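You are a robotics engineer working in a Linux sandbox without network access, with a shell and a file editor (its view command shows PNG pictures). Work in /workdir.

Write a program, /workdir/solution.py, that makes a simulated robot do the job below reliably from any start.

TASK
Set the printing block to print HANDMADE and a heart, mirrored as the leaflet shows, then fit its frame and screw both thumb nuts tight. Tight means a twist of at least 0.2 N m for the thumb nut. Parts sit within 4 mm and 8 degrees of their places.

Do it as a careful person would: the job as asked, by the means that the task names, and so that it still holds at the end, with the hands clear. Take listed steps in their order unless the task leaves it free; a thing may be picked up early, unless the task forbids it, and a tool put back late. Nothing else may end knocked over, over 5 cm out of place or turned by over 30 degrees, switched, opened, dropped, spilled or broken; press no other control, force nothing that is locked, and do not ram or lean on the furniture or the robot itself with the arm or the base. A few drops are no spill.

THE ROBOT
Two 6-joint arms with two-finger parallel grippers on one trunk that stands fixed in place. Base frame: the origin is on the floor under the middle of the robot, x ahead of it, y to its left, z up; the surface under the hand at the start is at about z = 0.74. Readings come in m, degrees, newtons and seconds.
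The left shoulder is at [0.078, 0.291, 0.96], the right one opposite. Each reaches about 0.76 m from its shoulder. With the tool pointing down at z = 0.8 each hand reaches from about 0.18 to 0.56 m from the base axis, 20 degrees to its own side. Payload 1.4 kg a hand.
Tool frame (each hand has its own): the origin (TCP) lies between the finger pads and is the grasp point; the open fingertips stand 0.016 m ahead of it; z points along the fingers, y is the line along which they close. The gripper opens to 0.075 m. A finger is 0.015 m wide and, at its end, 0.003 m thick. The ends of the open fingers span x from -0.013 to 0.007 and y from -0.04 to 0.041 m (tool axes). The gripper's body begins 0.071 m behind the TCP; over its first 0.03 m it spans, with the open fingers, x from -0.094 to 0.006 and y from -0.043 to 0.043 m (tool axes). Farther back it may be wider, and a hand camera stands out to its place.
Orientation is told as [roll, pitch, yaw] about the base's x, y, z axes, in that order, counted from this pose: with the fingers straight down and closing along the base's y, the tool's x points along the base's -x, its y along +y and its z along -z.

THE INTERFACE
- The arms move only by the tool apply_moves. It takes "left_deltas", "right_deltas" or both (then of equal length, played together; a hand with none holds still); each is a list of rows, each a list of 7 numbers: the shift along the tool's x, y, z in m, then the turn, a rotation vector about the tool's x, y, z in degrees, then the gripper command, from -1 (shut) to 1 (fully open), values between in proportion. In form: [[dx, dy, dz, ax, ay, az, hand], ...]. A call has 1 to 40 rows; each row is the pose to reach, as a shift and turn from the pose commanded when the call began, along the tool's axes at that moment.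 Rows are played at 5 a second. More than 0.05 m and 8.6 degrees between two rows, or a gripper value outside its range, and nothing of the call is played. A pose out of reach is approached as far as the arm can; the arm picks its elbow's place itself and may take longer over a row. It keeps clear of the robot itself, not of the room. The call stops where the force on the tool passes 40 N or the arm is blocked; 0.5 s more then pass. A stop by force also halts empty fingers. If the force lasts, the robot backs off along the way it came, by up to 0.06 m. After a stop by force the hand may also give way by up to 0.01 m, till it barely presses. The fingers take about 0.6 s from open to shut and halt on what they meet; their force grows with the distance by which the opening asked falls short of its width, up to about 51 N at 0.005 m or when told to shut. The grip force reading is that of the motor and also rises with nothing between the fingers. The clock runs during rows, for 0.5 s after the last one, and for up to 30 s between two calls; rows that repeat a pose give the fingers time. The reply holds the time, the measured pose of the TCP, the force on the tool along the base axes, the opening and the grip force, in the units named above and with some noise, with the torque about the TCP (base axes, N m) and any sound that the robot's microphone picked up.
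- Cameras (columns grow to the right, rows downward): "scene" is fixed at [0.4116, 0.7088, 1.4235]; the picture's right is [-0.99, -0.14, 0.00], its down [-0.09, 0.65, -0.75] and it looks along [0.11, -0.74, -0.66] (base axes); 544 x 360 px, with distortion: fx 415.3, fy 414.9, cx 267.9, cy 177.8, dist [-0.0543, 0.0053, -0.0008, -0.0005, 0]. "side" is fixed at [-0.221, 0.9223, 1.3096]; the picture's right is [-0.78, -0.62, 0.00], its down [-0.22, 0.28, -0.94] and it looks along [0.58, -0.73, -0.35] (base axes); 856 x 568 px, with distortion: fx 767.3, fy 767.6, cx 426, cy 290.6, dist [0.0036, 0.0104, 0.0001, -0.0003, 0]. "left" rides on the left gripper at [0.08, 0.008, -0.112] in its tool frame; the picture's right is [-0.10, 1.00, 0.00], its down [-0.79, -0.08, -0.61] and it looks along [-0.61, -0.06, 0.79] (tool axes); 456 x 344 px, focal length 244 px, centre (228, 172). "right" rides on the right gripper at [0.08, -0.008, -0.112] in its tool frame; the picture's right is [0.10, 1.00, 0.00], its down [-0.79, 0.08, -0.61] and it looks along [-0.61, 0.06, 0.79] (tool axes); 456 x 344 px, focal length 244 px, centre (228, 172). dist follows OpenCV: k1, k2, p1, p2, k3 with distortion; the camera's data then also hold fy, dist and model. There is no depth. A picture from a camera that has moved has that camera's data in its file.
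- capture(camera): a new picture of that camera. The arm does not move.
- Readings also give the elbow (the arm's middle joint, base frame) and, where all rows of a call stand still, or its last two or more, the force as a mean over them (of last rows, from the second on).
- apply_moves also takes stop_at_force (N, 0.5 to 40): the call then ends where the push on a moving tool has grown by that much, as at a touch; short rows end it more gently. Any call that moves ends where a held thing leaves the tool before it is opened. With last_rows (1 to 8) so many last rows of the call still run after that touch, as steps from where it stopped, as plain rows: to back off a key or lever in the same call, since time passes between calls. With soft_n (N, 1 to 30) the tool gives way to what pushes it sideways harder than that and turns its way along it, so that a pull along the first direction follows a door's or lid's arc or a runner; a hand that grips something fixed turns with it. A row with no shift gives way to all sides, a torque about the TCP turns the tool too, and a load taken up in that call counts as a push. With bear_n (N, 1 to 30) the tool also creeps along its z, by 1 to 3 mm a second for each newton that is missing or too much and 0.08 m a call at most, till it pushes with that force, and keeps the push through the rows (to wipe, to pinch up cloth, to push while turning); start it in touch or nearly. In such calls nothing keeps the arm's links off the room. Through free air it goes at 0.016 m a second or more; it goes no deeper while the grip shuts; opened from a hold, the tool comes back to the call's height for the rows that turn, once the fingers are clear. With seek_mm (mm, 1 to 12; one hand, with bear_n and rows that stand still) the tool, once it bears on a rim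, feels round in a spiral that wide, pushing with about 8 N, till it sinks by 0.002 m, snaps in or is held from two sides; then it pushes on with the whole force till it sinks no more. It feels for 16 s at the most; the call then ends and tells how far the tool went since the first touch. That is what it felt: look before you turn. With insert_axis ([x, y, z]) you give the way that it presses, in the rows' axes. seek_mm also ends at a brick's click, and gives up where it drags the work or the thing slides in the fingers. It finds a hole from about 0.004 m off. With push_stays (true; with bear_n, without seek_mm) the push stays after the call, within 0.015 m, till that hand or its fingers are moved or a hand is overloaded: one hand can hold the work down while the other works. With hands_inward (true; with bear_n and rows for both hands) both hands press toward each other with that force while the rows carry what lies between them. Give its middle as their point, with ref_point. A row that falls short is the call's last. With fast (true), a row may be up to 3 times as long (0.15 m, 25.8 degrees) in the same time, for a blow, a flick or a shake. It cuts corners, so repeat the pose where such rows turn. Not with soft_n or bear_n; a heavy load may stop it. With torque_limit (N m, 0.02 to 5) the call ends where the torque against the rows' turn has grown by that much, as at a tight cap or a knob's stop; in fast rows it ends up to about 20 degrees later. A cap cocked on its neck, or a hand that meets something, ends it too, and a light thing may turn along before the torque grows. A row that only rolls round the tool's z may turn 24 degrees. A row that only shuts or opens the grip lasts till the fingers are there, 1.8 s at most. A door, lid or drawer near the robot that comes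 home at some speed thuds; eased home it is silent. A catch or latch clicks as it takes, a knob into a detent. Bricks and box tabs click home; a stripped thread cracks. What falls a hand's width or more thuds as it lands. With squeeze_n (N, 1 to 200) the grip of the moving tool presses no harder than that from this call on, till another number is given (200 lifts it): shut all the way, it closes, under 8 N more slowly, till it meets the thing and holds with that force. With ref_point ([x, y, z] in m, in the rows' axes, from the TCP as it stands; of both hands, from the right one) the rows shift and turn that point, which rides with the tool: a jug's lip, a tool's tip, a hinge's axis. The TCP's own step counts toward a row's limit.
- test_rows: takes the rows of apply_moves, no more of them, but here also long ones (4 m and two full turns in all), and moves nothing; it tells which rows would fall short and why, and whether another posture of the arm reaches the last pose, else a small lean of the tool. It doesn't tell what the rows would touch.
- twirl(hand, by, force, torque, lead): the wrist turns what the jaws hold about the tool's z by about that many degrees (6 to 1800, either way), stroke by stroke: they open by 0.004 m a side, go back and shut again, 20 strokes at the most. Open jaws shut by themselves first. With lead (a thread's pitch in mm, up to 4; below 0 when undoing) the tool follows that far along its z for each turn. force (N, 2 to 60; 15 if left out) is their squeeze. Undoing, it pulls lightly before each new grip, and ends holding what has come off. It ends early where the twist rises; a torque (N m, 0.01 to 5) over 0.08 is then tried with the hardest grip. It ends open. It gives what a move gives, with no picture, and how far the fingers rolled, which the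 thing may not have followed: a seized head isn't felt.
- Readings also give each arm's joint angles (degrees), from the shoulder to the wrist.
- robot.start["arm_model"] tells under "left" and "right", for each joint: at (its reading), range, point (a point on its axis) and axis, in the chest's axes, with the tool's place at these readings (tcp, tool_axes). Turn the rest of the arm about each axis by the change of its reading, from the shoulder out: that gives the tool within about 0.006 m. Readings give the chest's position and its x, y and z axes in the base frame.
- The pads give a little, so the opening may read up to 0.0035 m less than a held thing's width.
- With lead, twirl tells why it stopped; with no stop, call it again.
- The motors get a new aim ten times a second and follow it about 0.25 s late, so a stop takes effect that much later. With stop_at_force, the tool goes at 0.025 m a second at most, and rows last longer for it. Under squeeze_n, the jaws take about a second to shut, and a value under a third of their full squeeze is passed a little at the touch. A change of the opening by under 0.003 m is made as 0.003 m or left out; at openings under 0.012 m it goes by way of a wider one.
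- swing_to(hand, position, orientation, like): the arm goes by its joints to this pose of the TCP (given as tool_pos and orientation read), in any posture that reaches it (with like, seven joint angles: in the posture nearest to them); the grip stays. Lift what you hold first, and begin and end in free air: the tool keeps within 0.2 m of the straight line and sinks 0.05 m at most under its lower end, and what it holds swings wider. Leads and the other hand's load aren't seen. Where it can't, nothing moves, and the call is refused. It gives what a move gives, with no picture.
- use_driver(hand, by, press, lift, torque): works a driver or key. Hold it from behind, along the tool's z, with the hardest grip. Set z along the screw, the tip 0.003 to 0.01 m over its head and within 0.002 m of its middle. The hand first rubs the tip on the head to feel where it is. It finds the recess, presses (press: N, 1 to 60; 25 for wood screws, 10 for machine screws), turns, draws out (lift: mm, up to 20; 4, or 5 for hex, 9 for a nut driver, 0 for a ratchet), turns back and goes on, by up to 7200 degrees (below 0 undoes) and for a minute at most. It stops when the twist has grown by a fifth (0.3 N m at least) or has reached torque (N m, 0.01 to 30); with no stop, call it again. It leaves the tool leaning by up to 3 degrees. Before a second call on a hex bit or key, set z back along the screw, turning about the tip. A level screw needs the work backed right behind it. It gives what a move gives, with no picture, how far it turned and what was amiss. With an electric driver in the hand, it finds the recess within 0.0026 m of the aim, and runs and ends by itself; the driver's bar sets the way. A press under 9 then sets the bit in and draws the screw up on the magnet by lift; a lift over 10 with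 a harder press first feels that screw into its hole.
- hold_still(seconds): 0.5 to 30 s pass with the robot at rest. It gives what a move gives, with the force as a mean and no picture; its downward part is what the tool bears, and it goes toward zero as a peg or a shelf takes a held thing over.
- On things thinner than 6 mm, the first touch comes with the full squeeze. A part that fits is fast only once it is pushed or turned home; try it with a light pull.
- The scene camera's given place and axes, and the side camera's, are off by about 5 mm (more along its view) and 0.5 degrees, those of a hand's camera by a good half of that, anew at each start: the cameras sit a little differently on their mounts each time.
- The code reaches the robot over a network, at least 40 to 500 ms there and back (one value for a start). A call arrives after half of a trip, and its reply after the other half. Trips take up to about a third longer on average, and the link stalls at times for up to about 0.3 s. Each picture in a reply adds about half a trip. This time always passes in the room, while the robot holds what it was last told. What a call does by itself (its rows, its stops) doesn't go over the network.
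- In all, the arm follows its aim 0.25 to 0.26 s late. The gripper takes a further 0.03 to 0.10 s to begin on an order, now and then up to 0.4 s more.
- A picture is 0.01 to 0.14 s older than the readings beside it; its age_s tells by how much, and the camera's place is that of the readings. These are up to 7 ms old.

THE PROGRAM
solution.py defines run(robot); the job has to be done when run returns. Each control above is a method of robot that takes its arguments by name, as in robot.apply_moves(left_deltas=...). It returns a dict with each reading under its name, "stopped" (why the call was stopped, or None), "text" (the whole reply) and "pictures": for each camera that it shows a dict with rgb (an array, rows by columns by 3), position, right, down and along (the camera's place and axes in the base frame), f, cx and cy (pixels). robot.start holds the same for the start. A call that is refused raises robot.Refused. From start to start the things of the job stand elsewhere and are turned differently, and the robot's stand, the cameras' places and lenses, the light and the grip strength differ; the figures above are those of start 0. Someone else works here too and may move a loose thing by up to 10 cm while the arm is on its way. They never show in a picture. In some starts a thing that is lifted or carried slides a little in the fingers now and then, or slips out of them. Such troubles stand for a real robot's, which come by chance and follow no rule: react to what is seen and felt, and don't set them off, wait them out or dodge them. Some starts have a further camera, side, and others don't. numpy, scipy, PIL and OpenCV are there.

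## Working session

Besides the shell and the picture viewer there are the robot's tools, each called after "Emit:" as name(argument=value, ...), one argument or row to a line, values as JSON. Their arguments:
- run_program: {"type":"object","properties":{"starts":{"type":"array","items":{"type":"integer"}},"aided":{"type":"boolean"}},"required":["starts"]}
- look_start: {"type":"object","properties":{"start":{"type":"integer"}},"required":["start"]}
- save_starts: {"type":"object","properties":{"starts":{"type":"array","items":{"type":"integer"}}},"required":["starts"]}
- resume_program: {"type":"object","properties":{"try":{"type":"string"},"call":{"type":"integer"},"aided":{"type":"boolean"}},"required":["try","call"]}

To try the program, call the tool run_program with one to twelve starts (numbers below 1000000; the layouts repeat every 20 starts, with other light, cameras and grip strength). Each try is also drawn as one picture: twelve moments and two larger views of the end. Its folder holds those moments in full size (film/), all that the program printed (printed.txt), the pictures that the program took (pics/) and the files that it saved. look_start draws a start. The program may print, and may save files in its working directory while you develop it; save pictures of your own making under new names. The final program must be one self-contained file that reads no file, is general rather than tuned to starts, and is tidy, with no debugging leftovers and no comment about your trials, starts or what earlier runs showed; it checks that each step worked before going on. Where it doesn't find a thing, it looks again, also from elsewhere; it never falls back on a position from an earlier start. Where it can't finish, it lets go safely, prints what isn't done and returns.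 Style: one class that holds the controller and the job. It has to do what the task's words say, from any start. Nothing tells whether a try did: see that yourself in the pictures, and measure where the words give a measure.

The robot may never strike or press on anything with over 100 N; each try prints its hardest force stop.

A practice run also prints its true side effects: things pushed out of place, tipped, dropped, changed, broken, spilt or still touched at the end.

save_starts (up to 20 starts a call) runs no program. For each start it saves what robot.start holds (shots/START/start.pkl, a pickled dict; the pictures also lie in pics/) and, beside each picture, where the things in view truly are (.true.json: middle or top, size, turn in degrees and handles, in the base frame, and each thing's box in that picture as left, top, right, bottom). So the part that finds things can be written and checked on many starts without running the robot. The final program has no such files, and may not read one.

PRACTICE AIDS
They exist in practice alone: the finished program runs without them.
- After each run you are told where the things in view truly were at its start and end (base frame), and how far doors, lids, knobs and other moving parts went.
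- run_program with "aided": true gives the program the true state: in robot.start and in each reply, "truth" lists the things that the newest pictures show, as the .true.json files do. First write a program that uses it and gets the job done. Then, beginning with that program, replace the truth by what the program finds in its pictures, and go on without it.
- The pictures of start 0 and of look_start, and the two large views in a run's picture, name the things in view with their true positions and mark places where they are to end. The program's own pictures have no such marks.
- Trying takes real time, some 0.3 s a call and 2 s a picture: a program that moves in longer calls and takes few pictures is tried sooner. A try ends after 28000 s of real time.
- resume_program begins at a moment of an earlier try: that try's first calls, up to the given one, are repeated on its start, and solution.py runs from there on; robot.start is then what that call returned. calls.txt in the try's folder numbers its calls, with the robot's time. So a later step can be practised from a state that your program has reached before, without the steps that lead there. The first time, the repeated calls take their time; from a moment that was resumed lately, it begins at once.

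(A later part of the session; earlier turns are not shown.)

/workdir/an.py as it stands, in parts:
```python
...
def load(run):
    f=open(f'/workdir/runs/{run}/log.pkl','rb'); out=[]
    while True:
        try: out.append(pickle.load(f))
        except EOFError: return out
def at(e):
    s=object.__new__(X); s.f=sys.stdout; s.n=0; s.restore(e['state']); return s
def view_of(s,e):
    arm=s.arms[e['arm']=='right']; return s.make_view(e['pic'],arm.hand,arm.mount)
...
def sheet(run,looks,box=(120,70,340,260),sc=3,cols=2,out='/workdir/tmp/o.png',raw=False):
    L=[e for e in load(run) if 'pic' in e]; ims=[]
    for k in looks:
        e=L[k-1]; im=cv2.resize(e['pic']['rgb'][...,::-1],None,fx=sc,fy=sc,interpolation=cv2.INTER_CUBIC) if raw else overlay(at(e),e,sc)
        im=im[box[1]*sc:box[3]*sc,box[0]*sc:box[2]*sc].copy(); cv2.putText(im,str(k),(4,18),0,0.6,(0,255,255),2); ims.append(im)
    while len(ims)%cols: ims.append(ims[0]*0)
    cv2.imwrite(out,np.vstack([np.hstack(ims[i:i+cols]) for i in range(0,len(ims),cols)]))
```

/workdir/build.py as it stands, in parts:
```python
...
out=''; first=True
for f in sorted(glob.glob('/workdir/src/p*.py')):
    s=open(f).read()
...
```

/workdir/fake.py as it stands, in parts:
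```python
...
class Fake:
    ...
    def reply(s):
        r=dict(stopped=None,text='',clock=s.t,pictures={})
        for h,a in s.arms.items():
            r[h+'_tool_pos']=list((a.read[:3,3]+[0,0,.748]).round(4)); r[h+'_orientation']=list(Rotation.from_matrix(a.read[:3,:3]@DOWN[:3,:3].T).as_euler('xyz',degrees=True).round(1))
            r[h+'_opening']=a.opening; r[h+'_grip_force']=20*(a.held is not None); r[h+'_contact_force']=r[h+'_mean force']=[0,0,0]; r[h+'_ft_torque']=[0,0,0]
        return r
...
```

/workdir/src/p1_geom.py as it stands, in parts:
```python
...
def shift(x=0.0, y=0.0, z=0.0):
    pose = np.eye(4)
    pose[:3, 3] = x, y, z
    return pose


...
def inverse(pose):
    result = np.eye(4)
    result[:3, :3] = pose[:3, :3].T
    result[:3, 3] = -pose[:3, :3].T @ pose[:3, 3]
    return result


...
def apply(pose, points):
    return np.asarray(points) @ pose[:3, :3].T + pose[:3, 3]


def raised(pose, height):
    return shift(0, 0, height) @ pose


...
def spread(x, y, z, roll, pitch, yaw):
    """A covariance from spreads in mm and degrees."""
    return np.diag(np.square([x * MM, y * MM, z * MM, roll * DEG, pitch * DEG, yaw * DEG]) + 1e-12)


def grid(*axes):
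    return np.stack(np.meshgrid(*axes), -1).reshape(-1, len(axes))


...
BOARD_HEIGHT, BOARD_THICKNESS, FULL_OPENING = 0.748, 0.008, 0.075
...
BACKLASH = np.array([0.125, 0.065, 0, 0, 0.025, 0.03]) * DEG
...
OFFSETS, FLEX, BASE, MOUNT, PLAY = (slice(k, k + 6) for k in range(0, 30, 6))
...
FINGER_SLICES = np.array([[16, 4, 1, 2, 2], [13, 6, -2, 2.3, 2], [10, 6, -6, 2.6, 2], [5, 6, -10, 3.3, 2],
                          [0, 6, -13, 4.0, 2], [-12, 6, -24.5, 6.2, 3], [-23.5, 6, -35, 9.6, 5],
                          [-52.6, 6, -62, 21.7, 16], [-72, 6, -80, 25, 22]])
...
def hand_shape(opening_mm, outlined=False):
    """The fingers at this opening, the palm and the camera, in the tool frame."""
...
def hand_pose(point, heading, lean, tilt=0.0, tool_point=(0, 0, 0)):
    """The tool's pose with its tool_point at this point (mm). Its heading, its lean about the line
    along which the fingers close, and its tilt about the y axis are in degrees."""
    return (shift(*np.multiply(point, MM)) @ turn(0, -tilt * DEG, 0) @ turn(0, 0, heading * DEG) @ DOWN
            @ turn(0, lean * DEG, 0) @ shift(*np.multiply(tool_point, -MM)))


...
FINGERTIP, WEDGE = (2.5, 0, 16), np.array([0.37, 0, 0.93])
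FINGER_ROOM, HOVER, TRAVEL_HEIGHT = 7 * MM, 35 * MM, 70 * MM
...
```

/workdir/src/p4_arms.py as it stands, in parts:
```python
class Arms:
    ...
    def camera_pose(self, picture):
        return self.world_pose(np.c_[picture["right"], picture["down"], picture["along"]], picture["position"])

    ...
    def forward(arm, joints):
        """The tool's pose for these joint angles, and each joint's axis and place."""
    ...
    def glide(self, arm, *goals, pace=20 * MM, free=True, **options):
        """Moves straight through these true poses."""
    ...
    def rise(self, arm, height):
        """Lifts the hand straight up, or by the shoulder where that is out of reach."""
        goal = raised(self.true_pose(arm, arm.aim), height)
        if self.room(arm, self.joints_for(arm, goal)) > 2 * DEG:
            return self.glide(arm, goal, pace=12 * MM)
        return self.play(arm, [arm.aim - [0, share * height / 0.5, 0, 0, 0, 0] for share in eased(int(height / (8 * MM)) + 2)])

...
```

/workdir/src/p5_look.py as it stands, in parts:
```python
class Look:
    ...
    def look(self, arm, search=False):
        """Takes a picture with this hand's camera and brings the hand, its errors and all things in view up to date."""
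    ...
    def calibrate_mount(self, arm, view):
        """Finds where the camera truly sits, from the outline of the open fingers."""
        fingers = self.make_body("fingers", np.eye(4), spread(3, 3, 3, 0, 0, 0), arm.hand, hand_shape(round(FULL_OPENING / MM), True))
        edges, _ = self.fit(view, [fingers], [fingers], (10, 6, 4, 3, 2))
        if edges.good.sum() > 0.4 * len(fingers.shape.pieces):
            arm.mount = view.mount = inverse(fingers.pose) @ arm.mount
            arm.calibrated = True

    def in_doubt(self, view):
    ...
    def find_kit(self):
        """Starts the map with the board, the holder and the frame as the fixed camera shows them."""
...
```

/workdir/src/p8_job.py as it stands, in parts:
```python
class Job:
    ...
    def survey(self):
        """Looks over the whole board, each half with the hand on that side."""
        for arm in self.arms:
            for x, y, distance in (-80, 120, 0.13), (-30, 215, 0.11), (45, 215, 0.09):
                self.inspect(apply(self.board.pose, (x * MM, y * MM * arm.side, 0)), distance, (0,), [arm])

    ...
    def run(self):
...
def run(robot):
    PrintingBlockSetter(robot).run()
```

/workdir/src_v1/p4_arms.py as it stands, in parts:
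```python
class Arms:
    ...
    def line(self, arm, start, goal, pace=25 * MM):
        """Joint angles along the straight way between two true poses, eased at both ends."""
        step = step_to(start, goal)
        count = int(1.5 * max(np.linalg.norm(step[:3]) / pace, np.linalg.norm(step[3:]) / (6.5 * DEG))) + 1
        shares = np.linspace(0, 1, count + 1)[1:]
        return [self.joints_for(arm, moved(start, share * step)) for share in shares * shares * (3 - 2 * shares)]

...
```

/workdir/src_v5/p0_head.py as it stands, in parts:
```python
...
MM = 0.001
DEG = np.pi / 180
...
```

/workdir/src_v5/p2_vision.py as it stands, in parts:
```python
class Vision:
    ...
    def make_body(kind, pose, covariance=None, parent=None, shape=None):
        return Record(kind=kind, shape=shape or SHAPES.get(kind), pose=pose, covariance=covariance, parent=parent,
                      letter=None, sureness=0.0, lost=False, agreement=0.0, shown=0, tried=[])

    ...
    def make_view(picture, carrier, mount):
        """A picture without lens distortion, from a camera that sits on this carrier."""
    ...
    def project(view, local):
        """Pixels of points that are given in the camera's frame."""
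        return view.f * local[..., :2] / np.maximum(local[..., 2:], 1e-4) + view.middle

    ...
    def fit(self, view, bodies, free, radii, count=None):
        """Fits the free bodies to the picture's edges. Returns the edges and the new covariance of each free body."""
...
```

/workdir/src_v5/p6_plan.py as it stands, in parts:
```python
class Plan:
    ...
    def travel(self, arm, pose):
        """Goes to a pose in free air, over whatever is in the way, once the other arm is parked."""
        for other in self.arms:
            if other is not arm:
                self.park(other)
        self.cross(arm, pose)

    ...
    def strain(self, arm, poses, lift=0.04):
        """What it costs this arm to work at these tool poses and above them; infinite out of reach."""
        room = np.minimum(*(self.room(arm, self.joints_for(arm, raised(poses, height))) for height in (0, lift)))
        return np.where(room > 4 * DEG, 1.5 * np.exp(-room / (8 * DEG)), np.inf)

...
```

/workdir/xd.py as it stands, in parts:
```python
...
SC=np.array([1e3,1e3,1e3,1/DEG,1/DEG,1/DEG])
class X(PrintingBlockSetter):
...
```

```bash
cd /workdir && sed -n 1,16p runs/031_start45/trace.txt | cut -c1-250; cat > tmp/a.py <<'E'
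exec(open('/workdir/an.py').read())
sheet('031_start45',[1,3,10,11],box=(0,0,456,344),sc=2,cols=2)
L=[e for e in load('031_start45') if 'pic' in e]
for k in (1,2,3,6,10,11):
    s=at(L[k-1]); 
    for a in s.arms: print(k,a.name,a.calibrated,'mount',a.mount[:3,3]*1e3,'off',a.errors[OFFSETS]/DEG,'flex',a.errors[FLEX]/DEG,'base',a.errors[BASE]*SC,'mnt',a.errors[MOUNT]*SC)
E
python3 tmp/a.py
```

```text
0 STEP find the kit t0 wall 0
0 STEP look over the board t0 wall 2
1   move r 6 t2 miss [-0.1  0.4  0.9 -0.2 -0.1  0. ] open 75.0 F [ 4. -2.  1.] Tz 0.08  
2   move l 9 t5 miss [-0.5 -0.  -0.1  0.2  0.  -0.1] open 75.0 F [0. 1. 2.] Tz -0.05  
3 look 1 l True 282 0.93 inn [-3.3 -1.5  7.8 -1.4 -0.3 -1.3] 1.4s  
4   move l 8 t9 miss [-0.  -0.8 -1.4 -0.4  0.2  0.1] open 75.0 F [ 3. -1.  0.] Tz 0.02  
5 look 2 l True 277 0.92 inn [-1.   1.6 -1.  -0.2 -0.  -0.1] 0.6s  
6   move l 5 t11 miss [-0.3  1.7  0.2  0.3  0.1 -0.1] open 75.0 F [-7.  1.  1.] Tz 0.04  
7 look 3 l True 196 0.96 inn [-1.5 -0.4 -0.9 -0.1  0.1 -0.1] 0.4s  
8   move l 18 t16 miss [-0.5 -1.3  0.2 -0.  -0.4 -0.1] open 75.0 F [ 4.  0. -1.] Tz 0.07  
9   move r 23 t22 miss [-0.4 -1.  -0.2 -0.1  0.4 -0. ] open 75.0 F [-7. -5. -1.] Tz 0.03  
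10 look 4 r True 296 0.93 inn [ 5.6 -0.  -3.8 -2.  -0.1  1.6] 1.4s  [('nut', None, 18, 0.33, False)]
11   move r 7 t25 miss [-0.8 -0.3 -1.9 -0.1  0.2  0.2] open 75.0 F [-7. -1.  0.] Tz -0.03  
12 look 5 r True 298 0.93 inn [ 0.1 -0.4  0.2  0.  -0.1  0.1] 0.5s  
13   move r 5 t28 miss [ 1.7  0.7  0.8  0.2 -0.3  0.1] open 75.0 F [ 1. -0.  2.] Tz -0.01  
14 look 6 r True 168 0.94 inn [0.2 1.5 0.3 0.1 0.1 0.1] 0.5s  
1 left False mount [  79.8    7.8 -109.8] off [-0.2 -0.5 -0.   0.3 -1.3 -1. ] flex [ 0.  -0.1 -0.   0.   0.  -0. ] base [-2.   2.   1.6 -0.1 -0.1  0. ] mnt [ 0.  0. -0.  0. -0.  0.]
1 right False mount [  80.4   -7.8 -111.8] off [0. 0. 0. 0. 0. 0.] flex [0. 0. 0. 0. 0. 0.] base [0. 0. 0. 0. 0. 0.] mnt [0. 0. 0. 0. 0. 0.]
2 left False mount [  79.8    7.8 -109.8] off [ 0.1 -0.3 -0.2  0.2 -1.4 -1.3] flex [ 0.  -0.  -0.1  0.  -0.  -0. ] base [-3.9  1.3  2.7 -0.2 -0.1  0.1] mnt [ 0.1  0.  -0.1  0.  -0.   0. ]
2 right False mount [  80.4   -7.8 -111.8] off [0. 0. 0. 0. 0. 0.] flex [0. 0. 0. 0. 0. 0.] base [0. 0. 0. 0. 0. 0.] mnt [0. 0. 0. 0. 0. 0.]
3 left False mount [  79.8    7.8 -109.8] off [-0.1 -0.2 -0.4 -0.3 -1.4 -1.2] flex [ 0.   0.1  0.   0.5  0.1 -0. ] base [-4.6  2.5  4.4 -0.1 -0.2  0.1] mnt [ 0.1  0.  -0.2  0.  -0.1  0. ]
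3 right False mount [  80.4   -7.8 -111.8] off [0. 0. 0. 0. 0. 0.] flex [0. 0. 0. 0. 0. 0.] base [0. 0. 0. 0. 0. 0.] mnt [0. 0. 0. 0. 0. 0.]
6 left False mount [  79.8    7.8 -109.8] off [-0.1 -0.2 -0.4 -0.3 -1.4 -1.2] flex [ 0.   0.1  0.   0.5  0.1 -0. ] base [-4.6  2.5  4.4 -0.1 -0.2  0.1] mnt [ 0.1  0.  -0.2  0.  -0.1  0. ]
6 right True mount [  81.1   -9.2 -113.7] off [ 0.4  0.4  0.1  0.2 -1.4  1.3] flex [ 0.   0.  -0.   0.   0.3  0. ] base [ 5.8 -0.   0.3 -0.2  0.   0.2] mnt [-0.1  0.   0.   0.   0.  -0. ]
10 left False mount [  79.8    7.8 -109.8] off [ 0.3 -0.3 -0.4 -0.6 -2.3 -1.3] flex [ 0.   0.3 -0.1  0.1 -0.2 -0. ] base [-3.3  3.   3.2  0.7 -0.8  0.2] mnt [ 0.3  0.  -0.2  0.1 -0.2  0. ]
10 right True mount [  81.1   -9.2 -113.7] off [ 0.2  0.1 -0.   0.3 -1.4  1.6] flex [ 0.   0.   0.  -0.2  1.2  0. ] base [ 5.7  2.6 -2.3 -0.1 -0.1  0.2] mnt [ 0.  -0.1  0.1  0.1  0.2 -0. ]
11 left False mount [  79.8    7.8 -109.8] off [ 0.5 -0.2 -0.4 -1.4 -1.2 -1.7] flex [ 0.   0.4  0.4 -0.1  4.9 -0.1] base [ 1.4 -1.  -0.2  0.3 -2.   0.1] mnt [ 1.  -0.3 -0.8  0.3  0.7  0.1]
11 right True mount [  81.1   -9.2 -113.7] off [ 0.2  0.1 -0.   0.3 -1.4  1.6] flex [ 0.   0.   0.  -0.2  1.2  0. ] base [ 5.7  2.6 -2.3 -0.1 -0.1  0.2] mnt [ 0.  -0.1  0.1  0.1  0.2 -0. ]
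```

View /workdir/tmp/o.png

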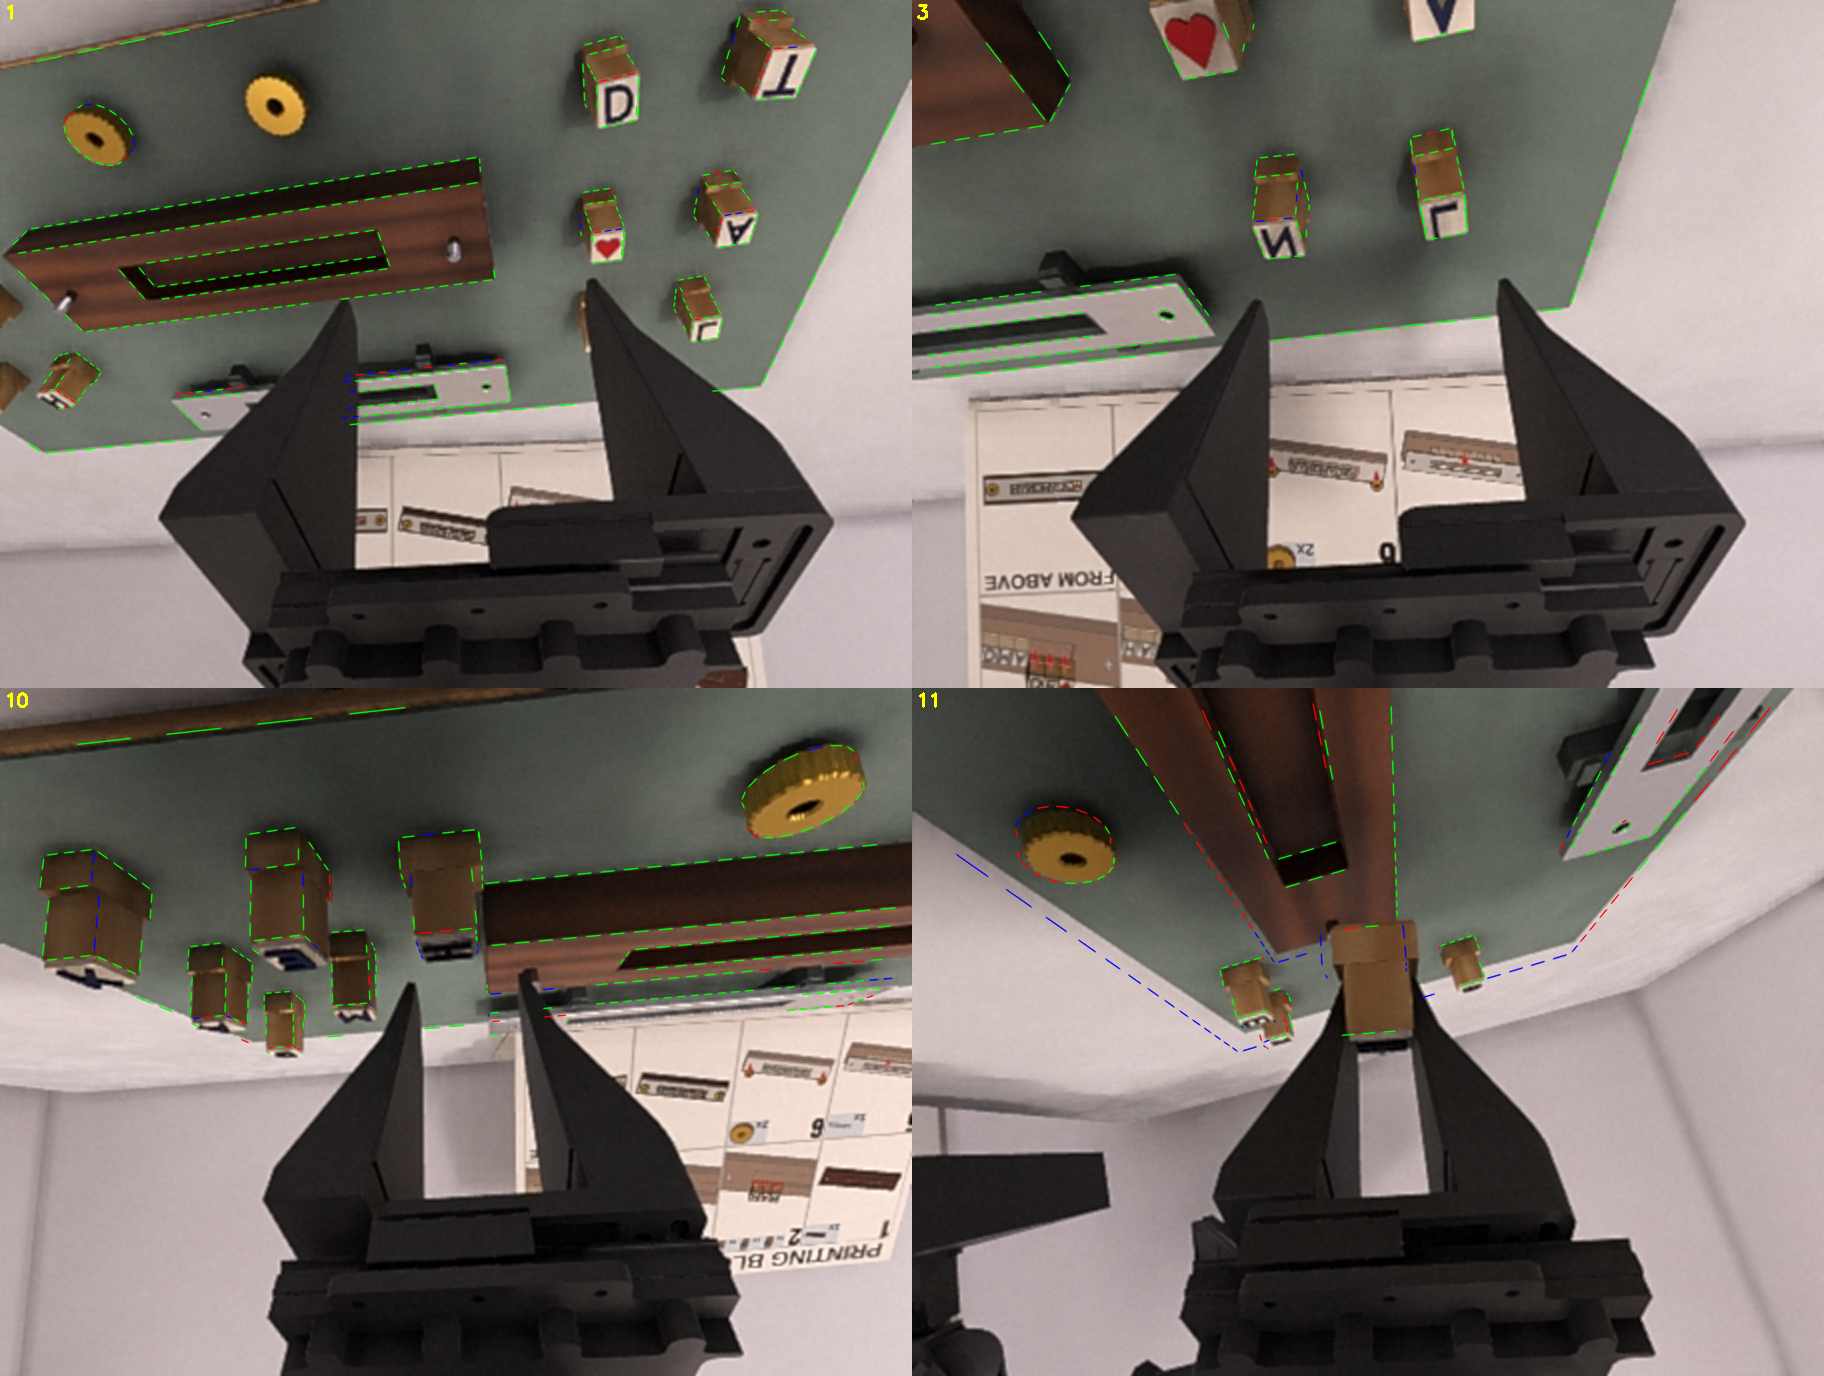

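```bash
cd /workdir && cat > t24.py <<'E'
exec(open('/workdir/an.py').read())
import time
from multiprocessing import Pool
def cal(s,view,arm,starts):
    best=None
    for o in starts:
        f=s.make_body("fingers",shift(*o),spread(3,3,3,0,0,0),arm.hand,hand_shape(75,True))
        e,_=s.fit(view,[f],[f],(10,6,4,3,2))
        if best is None or e.good.sum()>best[0]: best=(e.good.sum(),len(e.good),f.pose[:3,3]*1e3)
    return best
def job(run):
    out=[]
    L=[e for e in load(run) if 'pic' in e][:6]
    for e in L:
        s=at(e); arm=s.arms[e['arm']=='right']
        v=s.make_view(e['pic'],arm.hand,inverse(s.forward(arm,arm.joints+BACKLASH*arm.drag)[0])@s.camera_pose(e['pic']))
        t=time.process_time(); a=cal(s,v,arm,[(0,0,0)]); b=cal(s,v,arm,grid(*[[-5*MM,0,5*MM]]*3))
        out.append('%s %d/%d %s'%(e['arm'][0],a[0],b[0],b[2]))
    return run[-2:]+' | '.join(out)+' n%d %.0fs'%(len(hand_shape(75,True).pieces),time.process_time()-t)
with Pool(6) as p:
    for r in p.map(job,sys.argv[1:]): print(r)
E
nproc; OMP_NUM_THREADS=1 python3 t24.py $(ls runs | grep -E '031_|029_' | grep -v png) 2>&1 | sed 's/  */ /g' | cut -c1-200
```

```text
2
10l 23/28 [-2.7 4.2 8.2] | l 22/31 [-2.8 4.1 8.8] | l 29/30 [-2.5 4.4 7.5] | r 28/29 [3.2 1.7 2.9] | r 32/33 [3.4 2.2 2.1] | r 34/34 [3.3 1.5 2.9] n42 0s
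11l 28/36 [-3.6 -1.4 10.6] | l 26/33 [-3.4 -1.3 10.9] | l 28/36 [-3.3 -1.3 11.5] | r 35/35 [3.5 5. 2.4] | r 35/35 [4.1 4.9 2.3] | r 35/36 [3.4 5.2 2.9] n42 0s
12l 25/32 [ 0. -1.6 6.3] | l 26/32 [ 0.9 -1.6 6.1] | l 29/35 [ 0.2 -1.5 5.9] | r 29/30 [ 1.2 -2.2 4.9] | r 33/34 [ 1.2 -2.2 4.4] | r 37/37 [ 0.9 -2.2 4.3] n42 0s
13l 19/27 [-0.1 -3.1 10.1] | l 28/31 [ 0.3 -3.2 8.5] | l 30/31 [-1. -2.8 8.7] | r 26/27 [-0. -1.2 5.2] | r 32/35 [-0.6 -0.9 5.8] | r 30/35 [-0.4 -1.3 6.1] n42 0s
14l 32/33 [3.6 1.1 5.3] | l 32/33 [3.9 1.5 5.4] | l 34/36 [3.3 1.6 6.3] | r 29/29 [ 1.5 -0.5 4.1] | r 30/31 [ 1.3 -0.6 4.7] | r 31/34 [ 1.2 -0.6 4.7] n42 0s
15l 32/35 [ 0.6 -0.5 5. ] | l 28/32 [ 0.1 -0.8 5.5] | l 32/34 [ 0.4 -0.5 5.4] | r 28/32 [ 0.7 -0.1 4.8] | r 29/35 [ 1.2 -0.4 4.9] | r 32/35 [ 1.3 -0.7 5. ] n42 0s
16l 25/30 [-0.1 -0.5 9.3] | l 26/29 [ 0.2 -0.5 9.8] | l 30/34 [-0.5 -0.1 10.2] | r 34/35 [-1.5 -0.8 4.8] | r 33/34 [-1.3 -0.3 4.7] | r 34/35 [-1.4 -1. 5.3] n42 0s
17l 32/33 [ 1. -1.4 7.9] | l 28/33 [ 1. -1.5 7.7] | l 30/33 [ 1.5 -1.2 7.7] | r 32/33 [ 6.9 -2.4 0.7] | r 32/34 [ 6.4 -2.1 2.1] | r 33/34 [ 6.7 -2.5 1.4] n42 0s
18l 30/30 [ 4. -0.6 5.6] | l 26/29 [ 3.8 -1.1 6.4] | l 32/34 [ 3.4 -0.8 6.1] | r 26/28 [1.6 1.6 2.7] | r 32/32 [1.7 1.6 2.4] | r 35/35 [1.6 1.9 2.4] n42 0s
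19l 25/26 [ 1.3 -4.3 1.3] | l 24/27 [ 1.2 -4. 1.8] | l 30/32 [ 2. -4. 2.7] | r 22/23 [0.6 3.1 1.5] | r 31/33 [0.6 3.1 3.5] | r 32/35 [0.5 3.1 3.2] n42 0s
26l 28/28 [ 2.4 -1.3 6.5] | l 26/26 [ 2.8 -1. 6.2] | l 29/31 [ 2.3 -1. 6.9] | r 20/23 [ 0.9 -2.1 7.7] | r 30/33 [ 0.3 -2.1 7.9] | r 31/36 [ 0.3 -2.3 8. ] n42 0s
29l 31/35 [-0.7 -0.6 6.8] | l 30/35 [-0.6 -0.8 7.1] | l 33/36 [-0.9 -0.6 7. ] | r 29/32 [ 1.2 -1.3 9. ] | r 34/34 [ 0.9 -1.2 9.8] | r 36/37 [ 0.9 -1.1 9.9] n42 0s
40l 33/33 [ 2.3 -1.8 3.6] | l 35/35 [ 2.3 -1.9 3.6] | l 37/37 [ 1.9 -1.5 4. ] | r 29/32 [ 0.4 -2.3 4.5] | r 31/34 [-0.6 -1.8 4.6] | r 36/36 [-0.6 -1.9 4.1] n42 0s
41l 34/35 [-0.7 2.5 5.2] | l 31/34 [-0.4 2.6 5.4] | l 34/36 [-0.5 2.6 5.3] | r 31/33 [-0. -0.6 -0.6] | r 33/34 [-0.2 -0.9 0.2] | r 35/35 [-0.7 -0.6 0.5] n42 0s
42l 19/21 [0.8 0.3 4.7] | l 24/25 [1.4 0.2 3.1] | l 31/32 [1.8 0.2 3.4] | r 25/26 [3.2 1.2 0.3] | r 33/33 [3. 1.6 0.8] | r 33/35 [2.5 1.1 0.5] n42 0s
43l 30/32 [2.5 2.2 6.3] | l 32/35 [2.6 1.4 6.1] | l 33/36 [2.7 1.8 6.3] | r 29/30 [ 3.8 -0.6 0.6] | r 34/34 [ 3.6 -0.9 0.7] | r 34/35 [ 3.1 -1.1 1. ] n42 0s
44l 28/30 [-0.9 0.1 1.9] | l 25/26 [ 0.2 -0.2 0.7] | l 34/35 [-0.1 -0.1 1.3] | r 27/28 [ 4.2 -1. 0.8] | r 33/34 [ 3.9 -0.7 1.8] | r 34/36 [ 3. -0.7 0.8] n42 0s
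45l 15/34 [-5.1 3.3 10.7] | l 15/32 [-5.3 3.4 11.1] | l 16/37 [-5.7 3.3 10.8] | r 31/32 [-1.2 1.8 3.2] | r 31/35 [-1. 1.6 3.4] | r 34/36 [-1.1 1.7 3. ] n42 0s
46l 32/33 [ 0. -1.7 8.1] | l 30/33 [ 0.9 -1.2 8.3] | l 33/36 [ 0.5 -1.7 8.4] | r 29/29 [1.1 0.4 7.2] | r 33/36 [1.2 0.7 8.1] | r 33/38 [0.8 0.6 8.4] n42 0s
47l 28/32 [ 1.5 -1.7 6.6] | l 28/29 [ 1.8 -1.8 5.4] | l 34/35 [ 2.2 -1.9 5.1] | r 32/34 [ 1.3 -5.2 5.4] | r 32/33 [ 1.3 -5.5 5.5] | r 34/36 [ 1.2 -5.6 5.3] n42 0s
48l 31/38 [-3.6 2.2 7.9] | l 34/36 [-3.6 2.7 7.7] | l 33/35 [-3.2 2.7 7.7] | r 32/35 [4. 0.5 4.5] | r 33/35 [2.6 0.5 3.5] | r 36/36 [3.2 0.7 3.5] n42 0s
49l 19/21 [-0.1 1.7 4.5] | l 28/30 [-0.7 2.2 5.3] | l 26/27 [-1.1 2. 5.3] | r 32/32 [0.4 3.3 2.1] | r 31/34 [0.8 3.5 2.3] | r 35/35 [0.1 3.2 2.1] n42 0s
53l 33/33 [ 1.2 -0.1 2. ] | l 32/33 [ 1.4 -0.1 2.3] | l 33/35 [ 1.7 -0.1 2. ] | r 15/21 [-4.9 -3.2 8.7] | r 21/28 [-5.2 -3. 8.8] | r 26/33 [-5.6 -3. 9.3] n42 0s
57l 28/30 [2. 2.1 2. ] | l 30/31 [2.4 2.1 2.2] | l 32/32 [2.8 1.9 3.2] | r 34/36 [-0.8 0.2 7.8] | r 33/36 [-0.8 0.1 7.8] | r 33/37 [-0.7 -0.2 7.4] n42 0s
```

```bash
cd /workdir && sed -i "s/out.append('%s %d\/%d %s'%(e\['arm'\]\[0\],a\[0\],b\[0\],b\[2\]))/out.append('%s %s %s'%(e['arm'][0],a[2],b[2]))/; s/\[:6\]/[:6][2::3]/" t24.py && OMP_NUM_THREADS=1 python3 t24.py $(ls runs | grep -E '031_|029_start1[0-3]' | grep -v png) 2>&1 | sed 's/  */ /g' | cut -c1-200
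```

```text
10l [-2.1 4.3 5.7] [-2.5 4.4 7.5] | r [3.3 1.5 2.9] [3.3 1.5 2.9] n42 0s
11l [-2.8 -1.2 9.4] [-3.3 -1.3 11.5] | r [3.4 5.2 2.5] [3.4 5.2 2.9] n42 0s
12l [ 0.4 -1.5 4.7] [ 0.2 -1.5 5.9] | r [ 0.9 -2.2 4.3] [ 0.9 -2.2 4.3] n42 0s
13l [-0.9 -2.7 8. ] [-1. -2.8 8.7] | r [-0.3 -1.3 5.6] [-0.4 -1.3 6.1] n42 0s
40l [ 2. -1.5 3.8] [ 1.9 -1.5 4. ] | r [-0.5 -1.9 4. ] [-0.6 -1.9 4.1] n42 0s
41l [-0.3 2.6 4.6] [-0.5 2.6 5.3] | r [-0.6 -0.6 0.4] [-0.7 -0.6 0.5] n42 0s
42l [1.9 0.2 3. ] [1.8 0.2 3.4] | r [2.4 1.2 1. ] [2.5 1.1 0.5] n42 0s
43l [2.9 1.9 5.3] [2.7 1.8 6.3] | r [ 3.2 -1.1 0.8] [ 3.1 -1.1 1. ] n42 0s
44l [-0.2 -0.1 1.8] [-0.1 -0.1 1.3] | r [ 2.8 -0.7 1.8] [ 3. -0.7 0.8] n42 0s
45l [-0.2 1. 1.7] [-5.7 3.3 10.8] | r [-1. 1.7 2.9] [-1.1 1.7 3. ] n42 0s
46l [ 0.7 -1.6 7.6] [ 0.5 -1.7 8.4] | r [1.1 0.5 7.3] [0.8 0.6 8.4] n42 0s
47l [ 2.2 -1.8 5.1] [ 2.2 -1.9 5.1] | r [ 1.3 -5.6 4.9] [ 1.2 -5.6 5.3] n42 0s
48l [-3. 2.7 7. ] [-3.2 2.7 7.7] | r [3.2 0.7 3.6] [3.2 0.7 3.5] n42 0s
49l [-1. 2. 4.6] [-1.1 2. 5.3] | r [0.2 3.2 1.9] [0.1 3.2 2.1] n42 0s
53l [ 1.6 -0.1 2.6] [ 1.7 -0.1 2. ] | r [-5. -3. 7.1] [-5.6 -3. 9.3] n42 0s
57l [3. 1.9 2.6] [2.8 1.9 3.2] | r [-0.5 -0.2 6.7] [-0.7 -0.2 7.4] n42 0s
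```

```bash
cd /workdir && cat > tmp/a.py <<'E'
exec(open('/workdir/an.py').read())
ims=[]
for run,k in (('031_start40',3),('031_start46',6),('031_start44',3)):
    e=[e for e in load(run) if 'pic' in e][k-1]; s=at(e); arm=s.arms[e['arm']=='right']; v=view_of(s,e)
    sc=8; im=cv2.resize(v.rgb.clip(0,255).astype(np.uint8)[...,::-1],None,fx=sc,fy=sc,interpolation=cv2.INTER_CUBIC)
    for side in (-1,1):
        sl=[(np.array([[f,0,z],[f,t,z],[b,th,z],[b,0,z]])+[0,37.5,0])*[1,side,1]*MM for z,f,b,t,th in FINGER_SLICES]
        P=[((s.project(v,apply(inverse(v.mount),q))+.5)*sc-.5).round().astype(int) for q in sl]
        for a,b in zip(P,P[1:]):
            for kk in range(4): cv2.line(im,tuple(a[kk]),tuple(b[kk]),(0,255,255) if kk in(1,3) else (0,0,255),1,cv2.LINE_AA)
        cv2.polylines(im,[P[0]],True,(255,255,0),1)
        c=P[0].mean(0).astype(int); ims.append(im[c[1]-80:c[1]+420,c[0]-150:c[0]+150].copy())
cv2.imwrite('/workdir/tmp/o.png',np.hstack(ims))
E
python3 tmp/a.py
```

```text
(no output)
```

View /workdir/tmp/o.png

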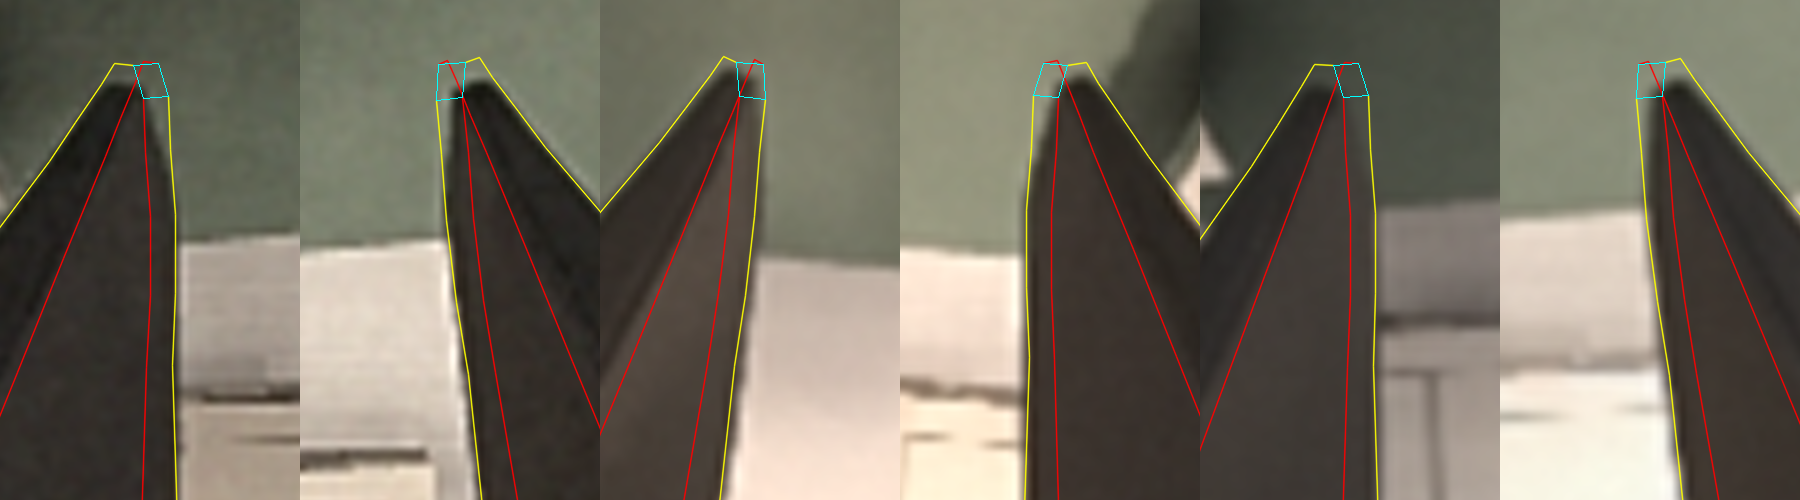

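```bash
cd /workdir && python3 - <<'E'
def sub(f,a,b):
    p='/workdir/src/'+f; s=open(p).read(); assert s.count(a)==1,(f,a,s.count(a)); open(p,'w').write(s.replace(a,b))
sub('p5_look.py','''        fingers = self.make_body("fingers", np.eye(4), spread(3, 3, 3, 0, 0, 0), arm.hand, hand_shape(round(FULL_OPENING / MM), True))
        edges, _ = self.fit(view, [fingers], [fingers], (10, 6, 4, 3, 2))
        if edges.good.sum() > 0.4 * len(fingers.shape.pieces):
            arm.mount = view.mount = inverse(fingers.pose) @ arm.mount
            arm.calibrated = True
''','''        fingers = self.make_body("fingers", None, spread(6, 6, 6, 0, 0, 0), arm.hand, hand_shape(round(FULL_OPENING / MM), True))
        for start in grid(*[[0, -5 * MM, 5 * MM]] * 3):
            fingers.pose = shift(*start)
            edges, _ = self.fit(view, [fingers], [fingers], (10, 6, 4, 3, 2))
            if edges.good.sum() > arm.calibrated:
                arm.calibrated, best = edges.good.sum(), fingers.pose
        arm.mount = view.mount = inverse(best) @ arm.mount
''')
E
cat > xt.py <<'E'
def run(robot):
    np.set_printoptions(precision=1,suppress=True,linewidth=250,legacy='1.25')
    s=X(robot); s.find_kit(); s.survey()
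    for arm in s.arms:
        out=[]
        for lean in (10,-10,-25,-45):
            pose=hand_pose((0,90*arm.side,24),0,lean,0,FINGERTIP)
            if not np.isfinite(s.strain(arm,(s.holder.pose@pose)[None])[0]): continue
            arm.grip=0
            s.travel(arm,s.holder.pose@raised(pose,25*MM)); s.look(arm)
            err=arm.errors.copy(),arm.error_covariance.copy(); row=[]
            for d in (-1,-4,-7,-10):
                s.glide(arm,s.holder.pose@raised(pose,d*MM),pace=6*MM,free=False)
                rd=apply(arm.hand.pose,np.array(FINGERTIP)*MM)[2]; F=s.reply[arm.name+'_contact_force'][2]
                arm.error_covariance[PLAY,PLAY]+=spread(3,3,3,1,1,1); s.look(arm)
                row.append('%.0fN read %.1f seen %.1f'%(F,rd*1e3-24,apply(arm.hand.pose,np.array(FINGERTIP)*MM)[2]*1e3-24))
                arm.errors,arm.error_covariance=err[0].copy(),err[1].copy()
            s.rise(arm,HOVER); print(arm.name,lean,' | '.join(row))
E
python3 build.py xd.py xt.py
```

```text
(no output)
```

Emit:
run_program(
  starts=[45,41],
  aided=true,
)

```text
start 45: the program ran to its end; ended at 147 s after 82 calls; force stops 0; side effects: none; picture: runs/032_start45/film.png
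truly, at the start (base frame, m): type holder middle [0.473, 0.053, 0.768], turned -87.0 degrees; letter h block middle [0.562, -0.128, 0.766], turned -81.0 degrees; letter a block middle [0.471, 0.299, 0.766], turned -85.0 degrees; letter n block middle [0.544, 0.242, 0.766], turned -90.0 degrees; letter d block middle [0.404, 0.235, 0.766], turned -83.0 degrees; letter m block middle [0.492, -0.131, 0.766], turned -91.0 degrees; letter a block middle [0.495, -0.191, 0.766], turned -84.0 degrees; letter d block middle [0.565, -0.187, 0.766], turned 90.0 degrees; letter e block middle [0.423, -0.134, 0.766], turned 96.0 degrees; heart block middle [0.474, 0.239, 0.766], turned 93.0 degrees; locking frame middle [0.608, 0.06, 0.763], turned -87.0 degrees; thumb nut middle [0.398, 0.094, 0.754], turned -87.0 degrees; thumb nut middle [0.403, 0.006, 0.754], turned -87.0 degrees; letter t block middle [0.402, 0.295, 0.766], turned -93.0 degrees; letter l block middle [0.541, 0.302, 0.766], turned -82.0 degrees; printing project board middle [0.518, 0.056, 0.751], turned -87.0 degrees
truly, at the end (base frame, m): type holder middle [0.474, 0.053, 0.768], turned -87.0 degrees; letter h block middle [0.562, -0.128, 0.766], turned -81.0 degrees; letter a block middle [0.471, 0.299, 0.766], turned -85.0 degrees; letter n block middle [0.544, 0.242, 0.766], turned -90.0 degrees; letter d block middle [0.404, 0.235, 0.766], turned -83.0 degrees; letter m block middle [0.492, -0.131, 0.766], turned -91.0 degrees; letter a block middle [0.495, -0.191, 0.766], turned -84.0 degrees; letter d block middle [0.565, -0.187, 0.766], turned 90.0 degrees; letter e block middle [0.423, -0.134, 0.766], turned 96.0 degrees; heart block middle [0.474, 0.239, 0.766], turned 93.0 degrees;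 locking frame middle [0.608, 0.06, 0.763], turned -87.0 degrees; thumb nut middle [0.398, 0.094, 0.754], turned -87.0 degrees; thumb nut middle [0.403, 0.006, 0.754], turned -87.0 degrees; printing project board middle [0.519, 0.056, 0.751], turned -87.0 degrees; letter k block middle [0.425, -0.194, 0.766], turned -87.0 degrees; letter t block middle [0.402, 0.295, 0.766], turned -93.0 degrees
left -10 3N read -2.2 seen -1.7 | 5N read -3.6 seen -2.5 | 10N read -4.6 seen -2.6 | 14N read -5.4 seen -2.7
left -25 3N read -1.2 seen -1.0 | 5N read -2.5 seen -1.3 | 12N read -3.5 seen -1.3 | 18N read -4.1 seen -1.4
left -45 5N read -0.4 seen -0.1 | 5N read -1.0 seen -0.0 | 5N read -1.0 seen -0.0 | 7N read -1.4 seen 0.0
right -10 2N read -0.4 seen 0.3 | 3N read -2.7 seen -1.8 | 7N read -3.5 seen -1.9 | 13N read -4.7 seen -1.9
right -25 2N read -0.3 seen 0.0 | 6N read -1.6 seen -0.7 | 9N read -2.7 seen -0.8 | 14N read -3.3 seen -0.9
right -45 4N read -0.1 seen 0.3 | 5N read -0.5 seen 0.1 | 6N read -0.7 seen 0.2 | 7N read -1.3 seen 0.2

start 41: the program ran to its end; ended at 143 s after 82 calls; force stops 0; side effects: none; picture: runs/032_start41/film.png
truly, at the start (base frame, m): type holder middle [0.492, 0.023, 0.768], turned -90.0 degrees; letter h block middle [0.572, -0.161, 0.766], turned -84.0 degrees; letter a block middle [0.501, 0.268, 0.766], turned -88.0 degrees; letter n block middle [0.571, 0.209, 0.766], turned -93.0 degrees; letter d block middle [0.431, 0.208, 0.766], turned -86.0 degrees; letter m block middle [0.502, -0.162, 0.766], turned -94.0 degrees; letter a block middle [0.502, -0.222, 0.766], turned -87.0 degrees; letter d block middle [0.572, -0.221, 0.766], turned 87.0 degrees; letter e block middle [0.432, -0.162, 0.766],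 turned 93.0 degrees; heart block middle [0.501, 0.208, 0.766], turned 90.0 degrees; locking frame middle [0.627, 0.024, 0.763], turned -90.0 degrees; thumb nut middle [0.418, 0.067, 0.754], turned -90.0 degrees; thumb nut middle [0.419, -0.021, 0.754], turned -90.0 degrees; letter k block middle [0.432, -0.222, 0.766], turned -90.0 degrees; letter t block middle [0.431, 0.268, 0.766], turned -96.0 degrees; letter l block middle [0.571, 0.269, 0.766], turned -85.0 degrees
truly, at the end (base frame, m): type holder middle [0.492, 0.023, 0.768], turned -90.0 degrees; letter h block middle [0.572, -0.161, 0.766], turned -84.0 degrees; letter a block middle [0.501, 0.268, 0.766], turned -88.0 degrees; letter n block middle [0.571, 0.209, 0.766], turned -93.0 degrees; letter d block middle [0.431, 0.208, 0.766], turned -86.0 degrees; letter m block middle [0.502, -0.162, 0.766], turned -94.0 degrees; letter a block middle [0.502, -0.222, 0.766], turned -87.0 degrees; letter d block middle [0.572, -0.221, 0.766], turned 87.0 degrees; letter e block middle [0.432, -0.162, 0.766], turned 93.0 degrees; heart block middle [0.501, 0.208, 0.766], turned 90.0 degrees; locking frame middle [0.627, 0.024, 0.763], turned -90.0 degrees; thumb nut middle [0.418, 0.067, 0.754], turned -90.0 degrees; thumb nut middle [0.419, -0.021, 0.754], turned -90.0 degrees; printing project board middle [0.537, 0.023, 0.751], turned -90.0 degrees; letter k block middle [0.432, -0.222, 0.766], turned -90.0 degrees; letter t block middle [0.431, 0.268, 0.766], turned -96.0 degrees
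left -10 1N read 0.1 seen 0.7 | 4N read -3.2 seen -2.2 | 7N read -4.2 seen -2.4 | 11N read -4.9 seen -2.4
left -25 2N read -0.7 seen -0.3 | 6N read -2.5 seen -1.0 | 11N read -3.2 seen -1.1 | 15N read -4.0 seen -1.2
left -45 4N read -0.5 seen 0.1 | 5N read -1.0 seen 0.1 | 6N read -1.1 seen 0.1 | 6N read -1.5 seen 0.2
right -10 3N read -0.4 seen 0.4 | 4N read -2.9 seen -2.1 | 7N read -3.9 seen -2.2 | 8N read -4.5 seen -2.2
right -25 2N read -0.8 seen -0.8 | 7N read -2.1 seen -1.1 | 11N read -3.3 seen -1.1 | 17N read -4.3 seen -1.2
right -45 3N read -0.7 seen -0.0 | 4N read -0.9 seen -0.1 | 6N read -1.4 seen -0.1 | 6N read -1.8 seen -0.0
```

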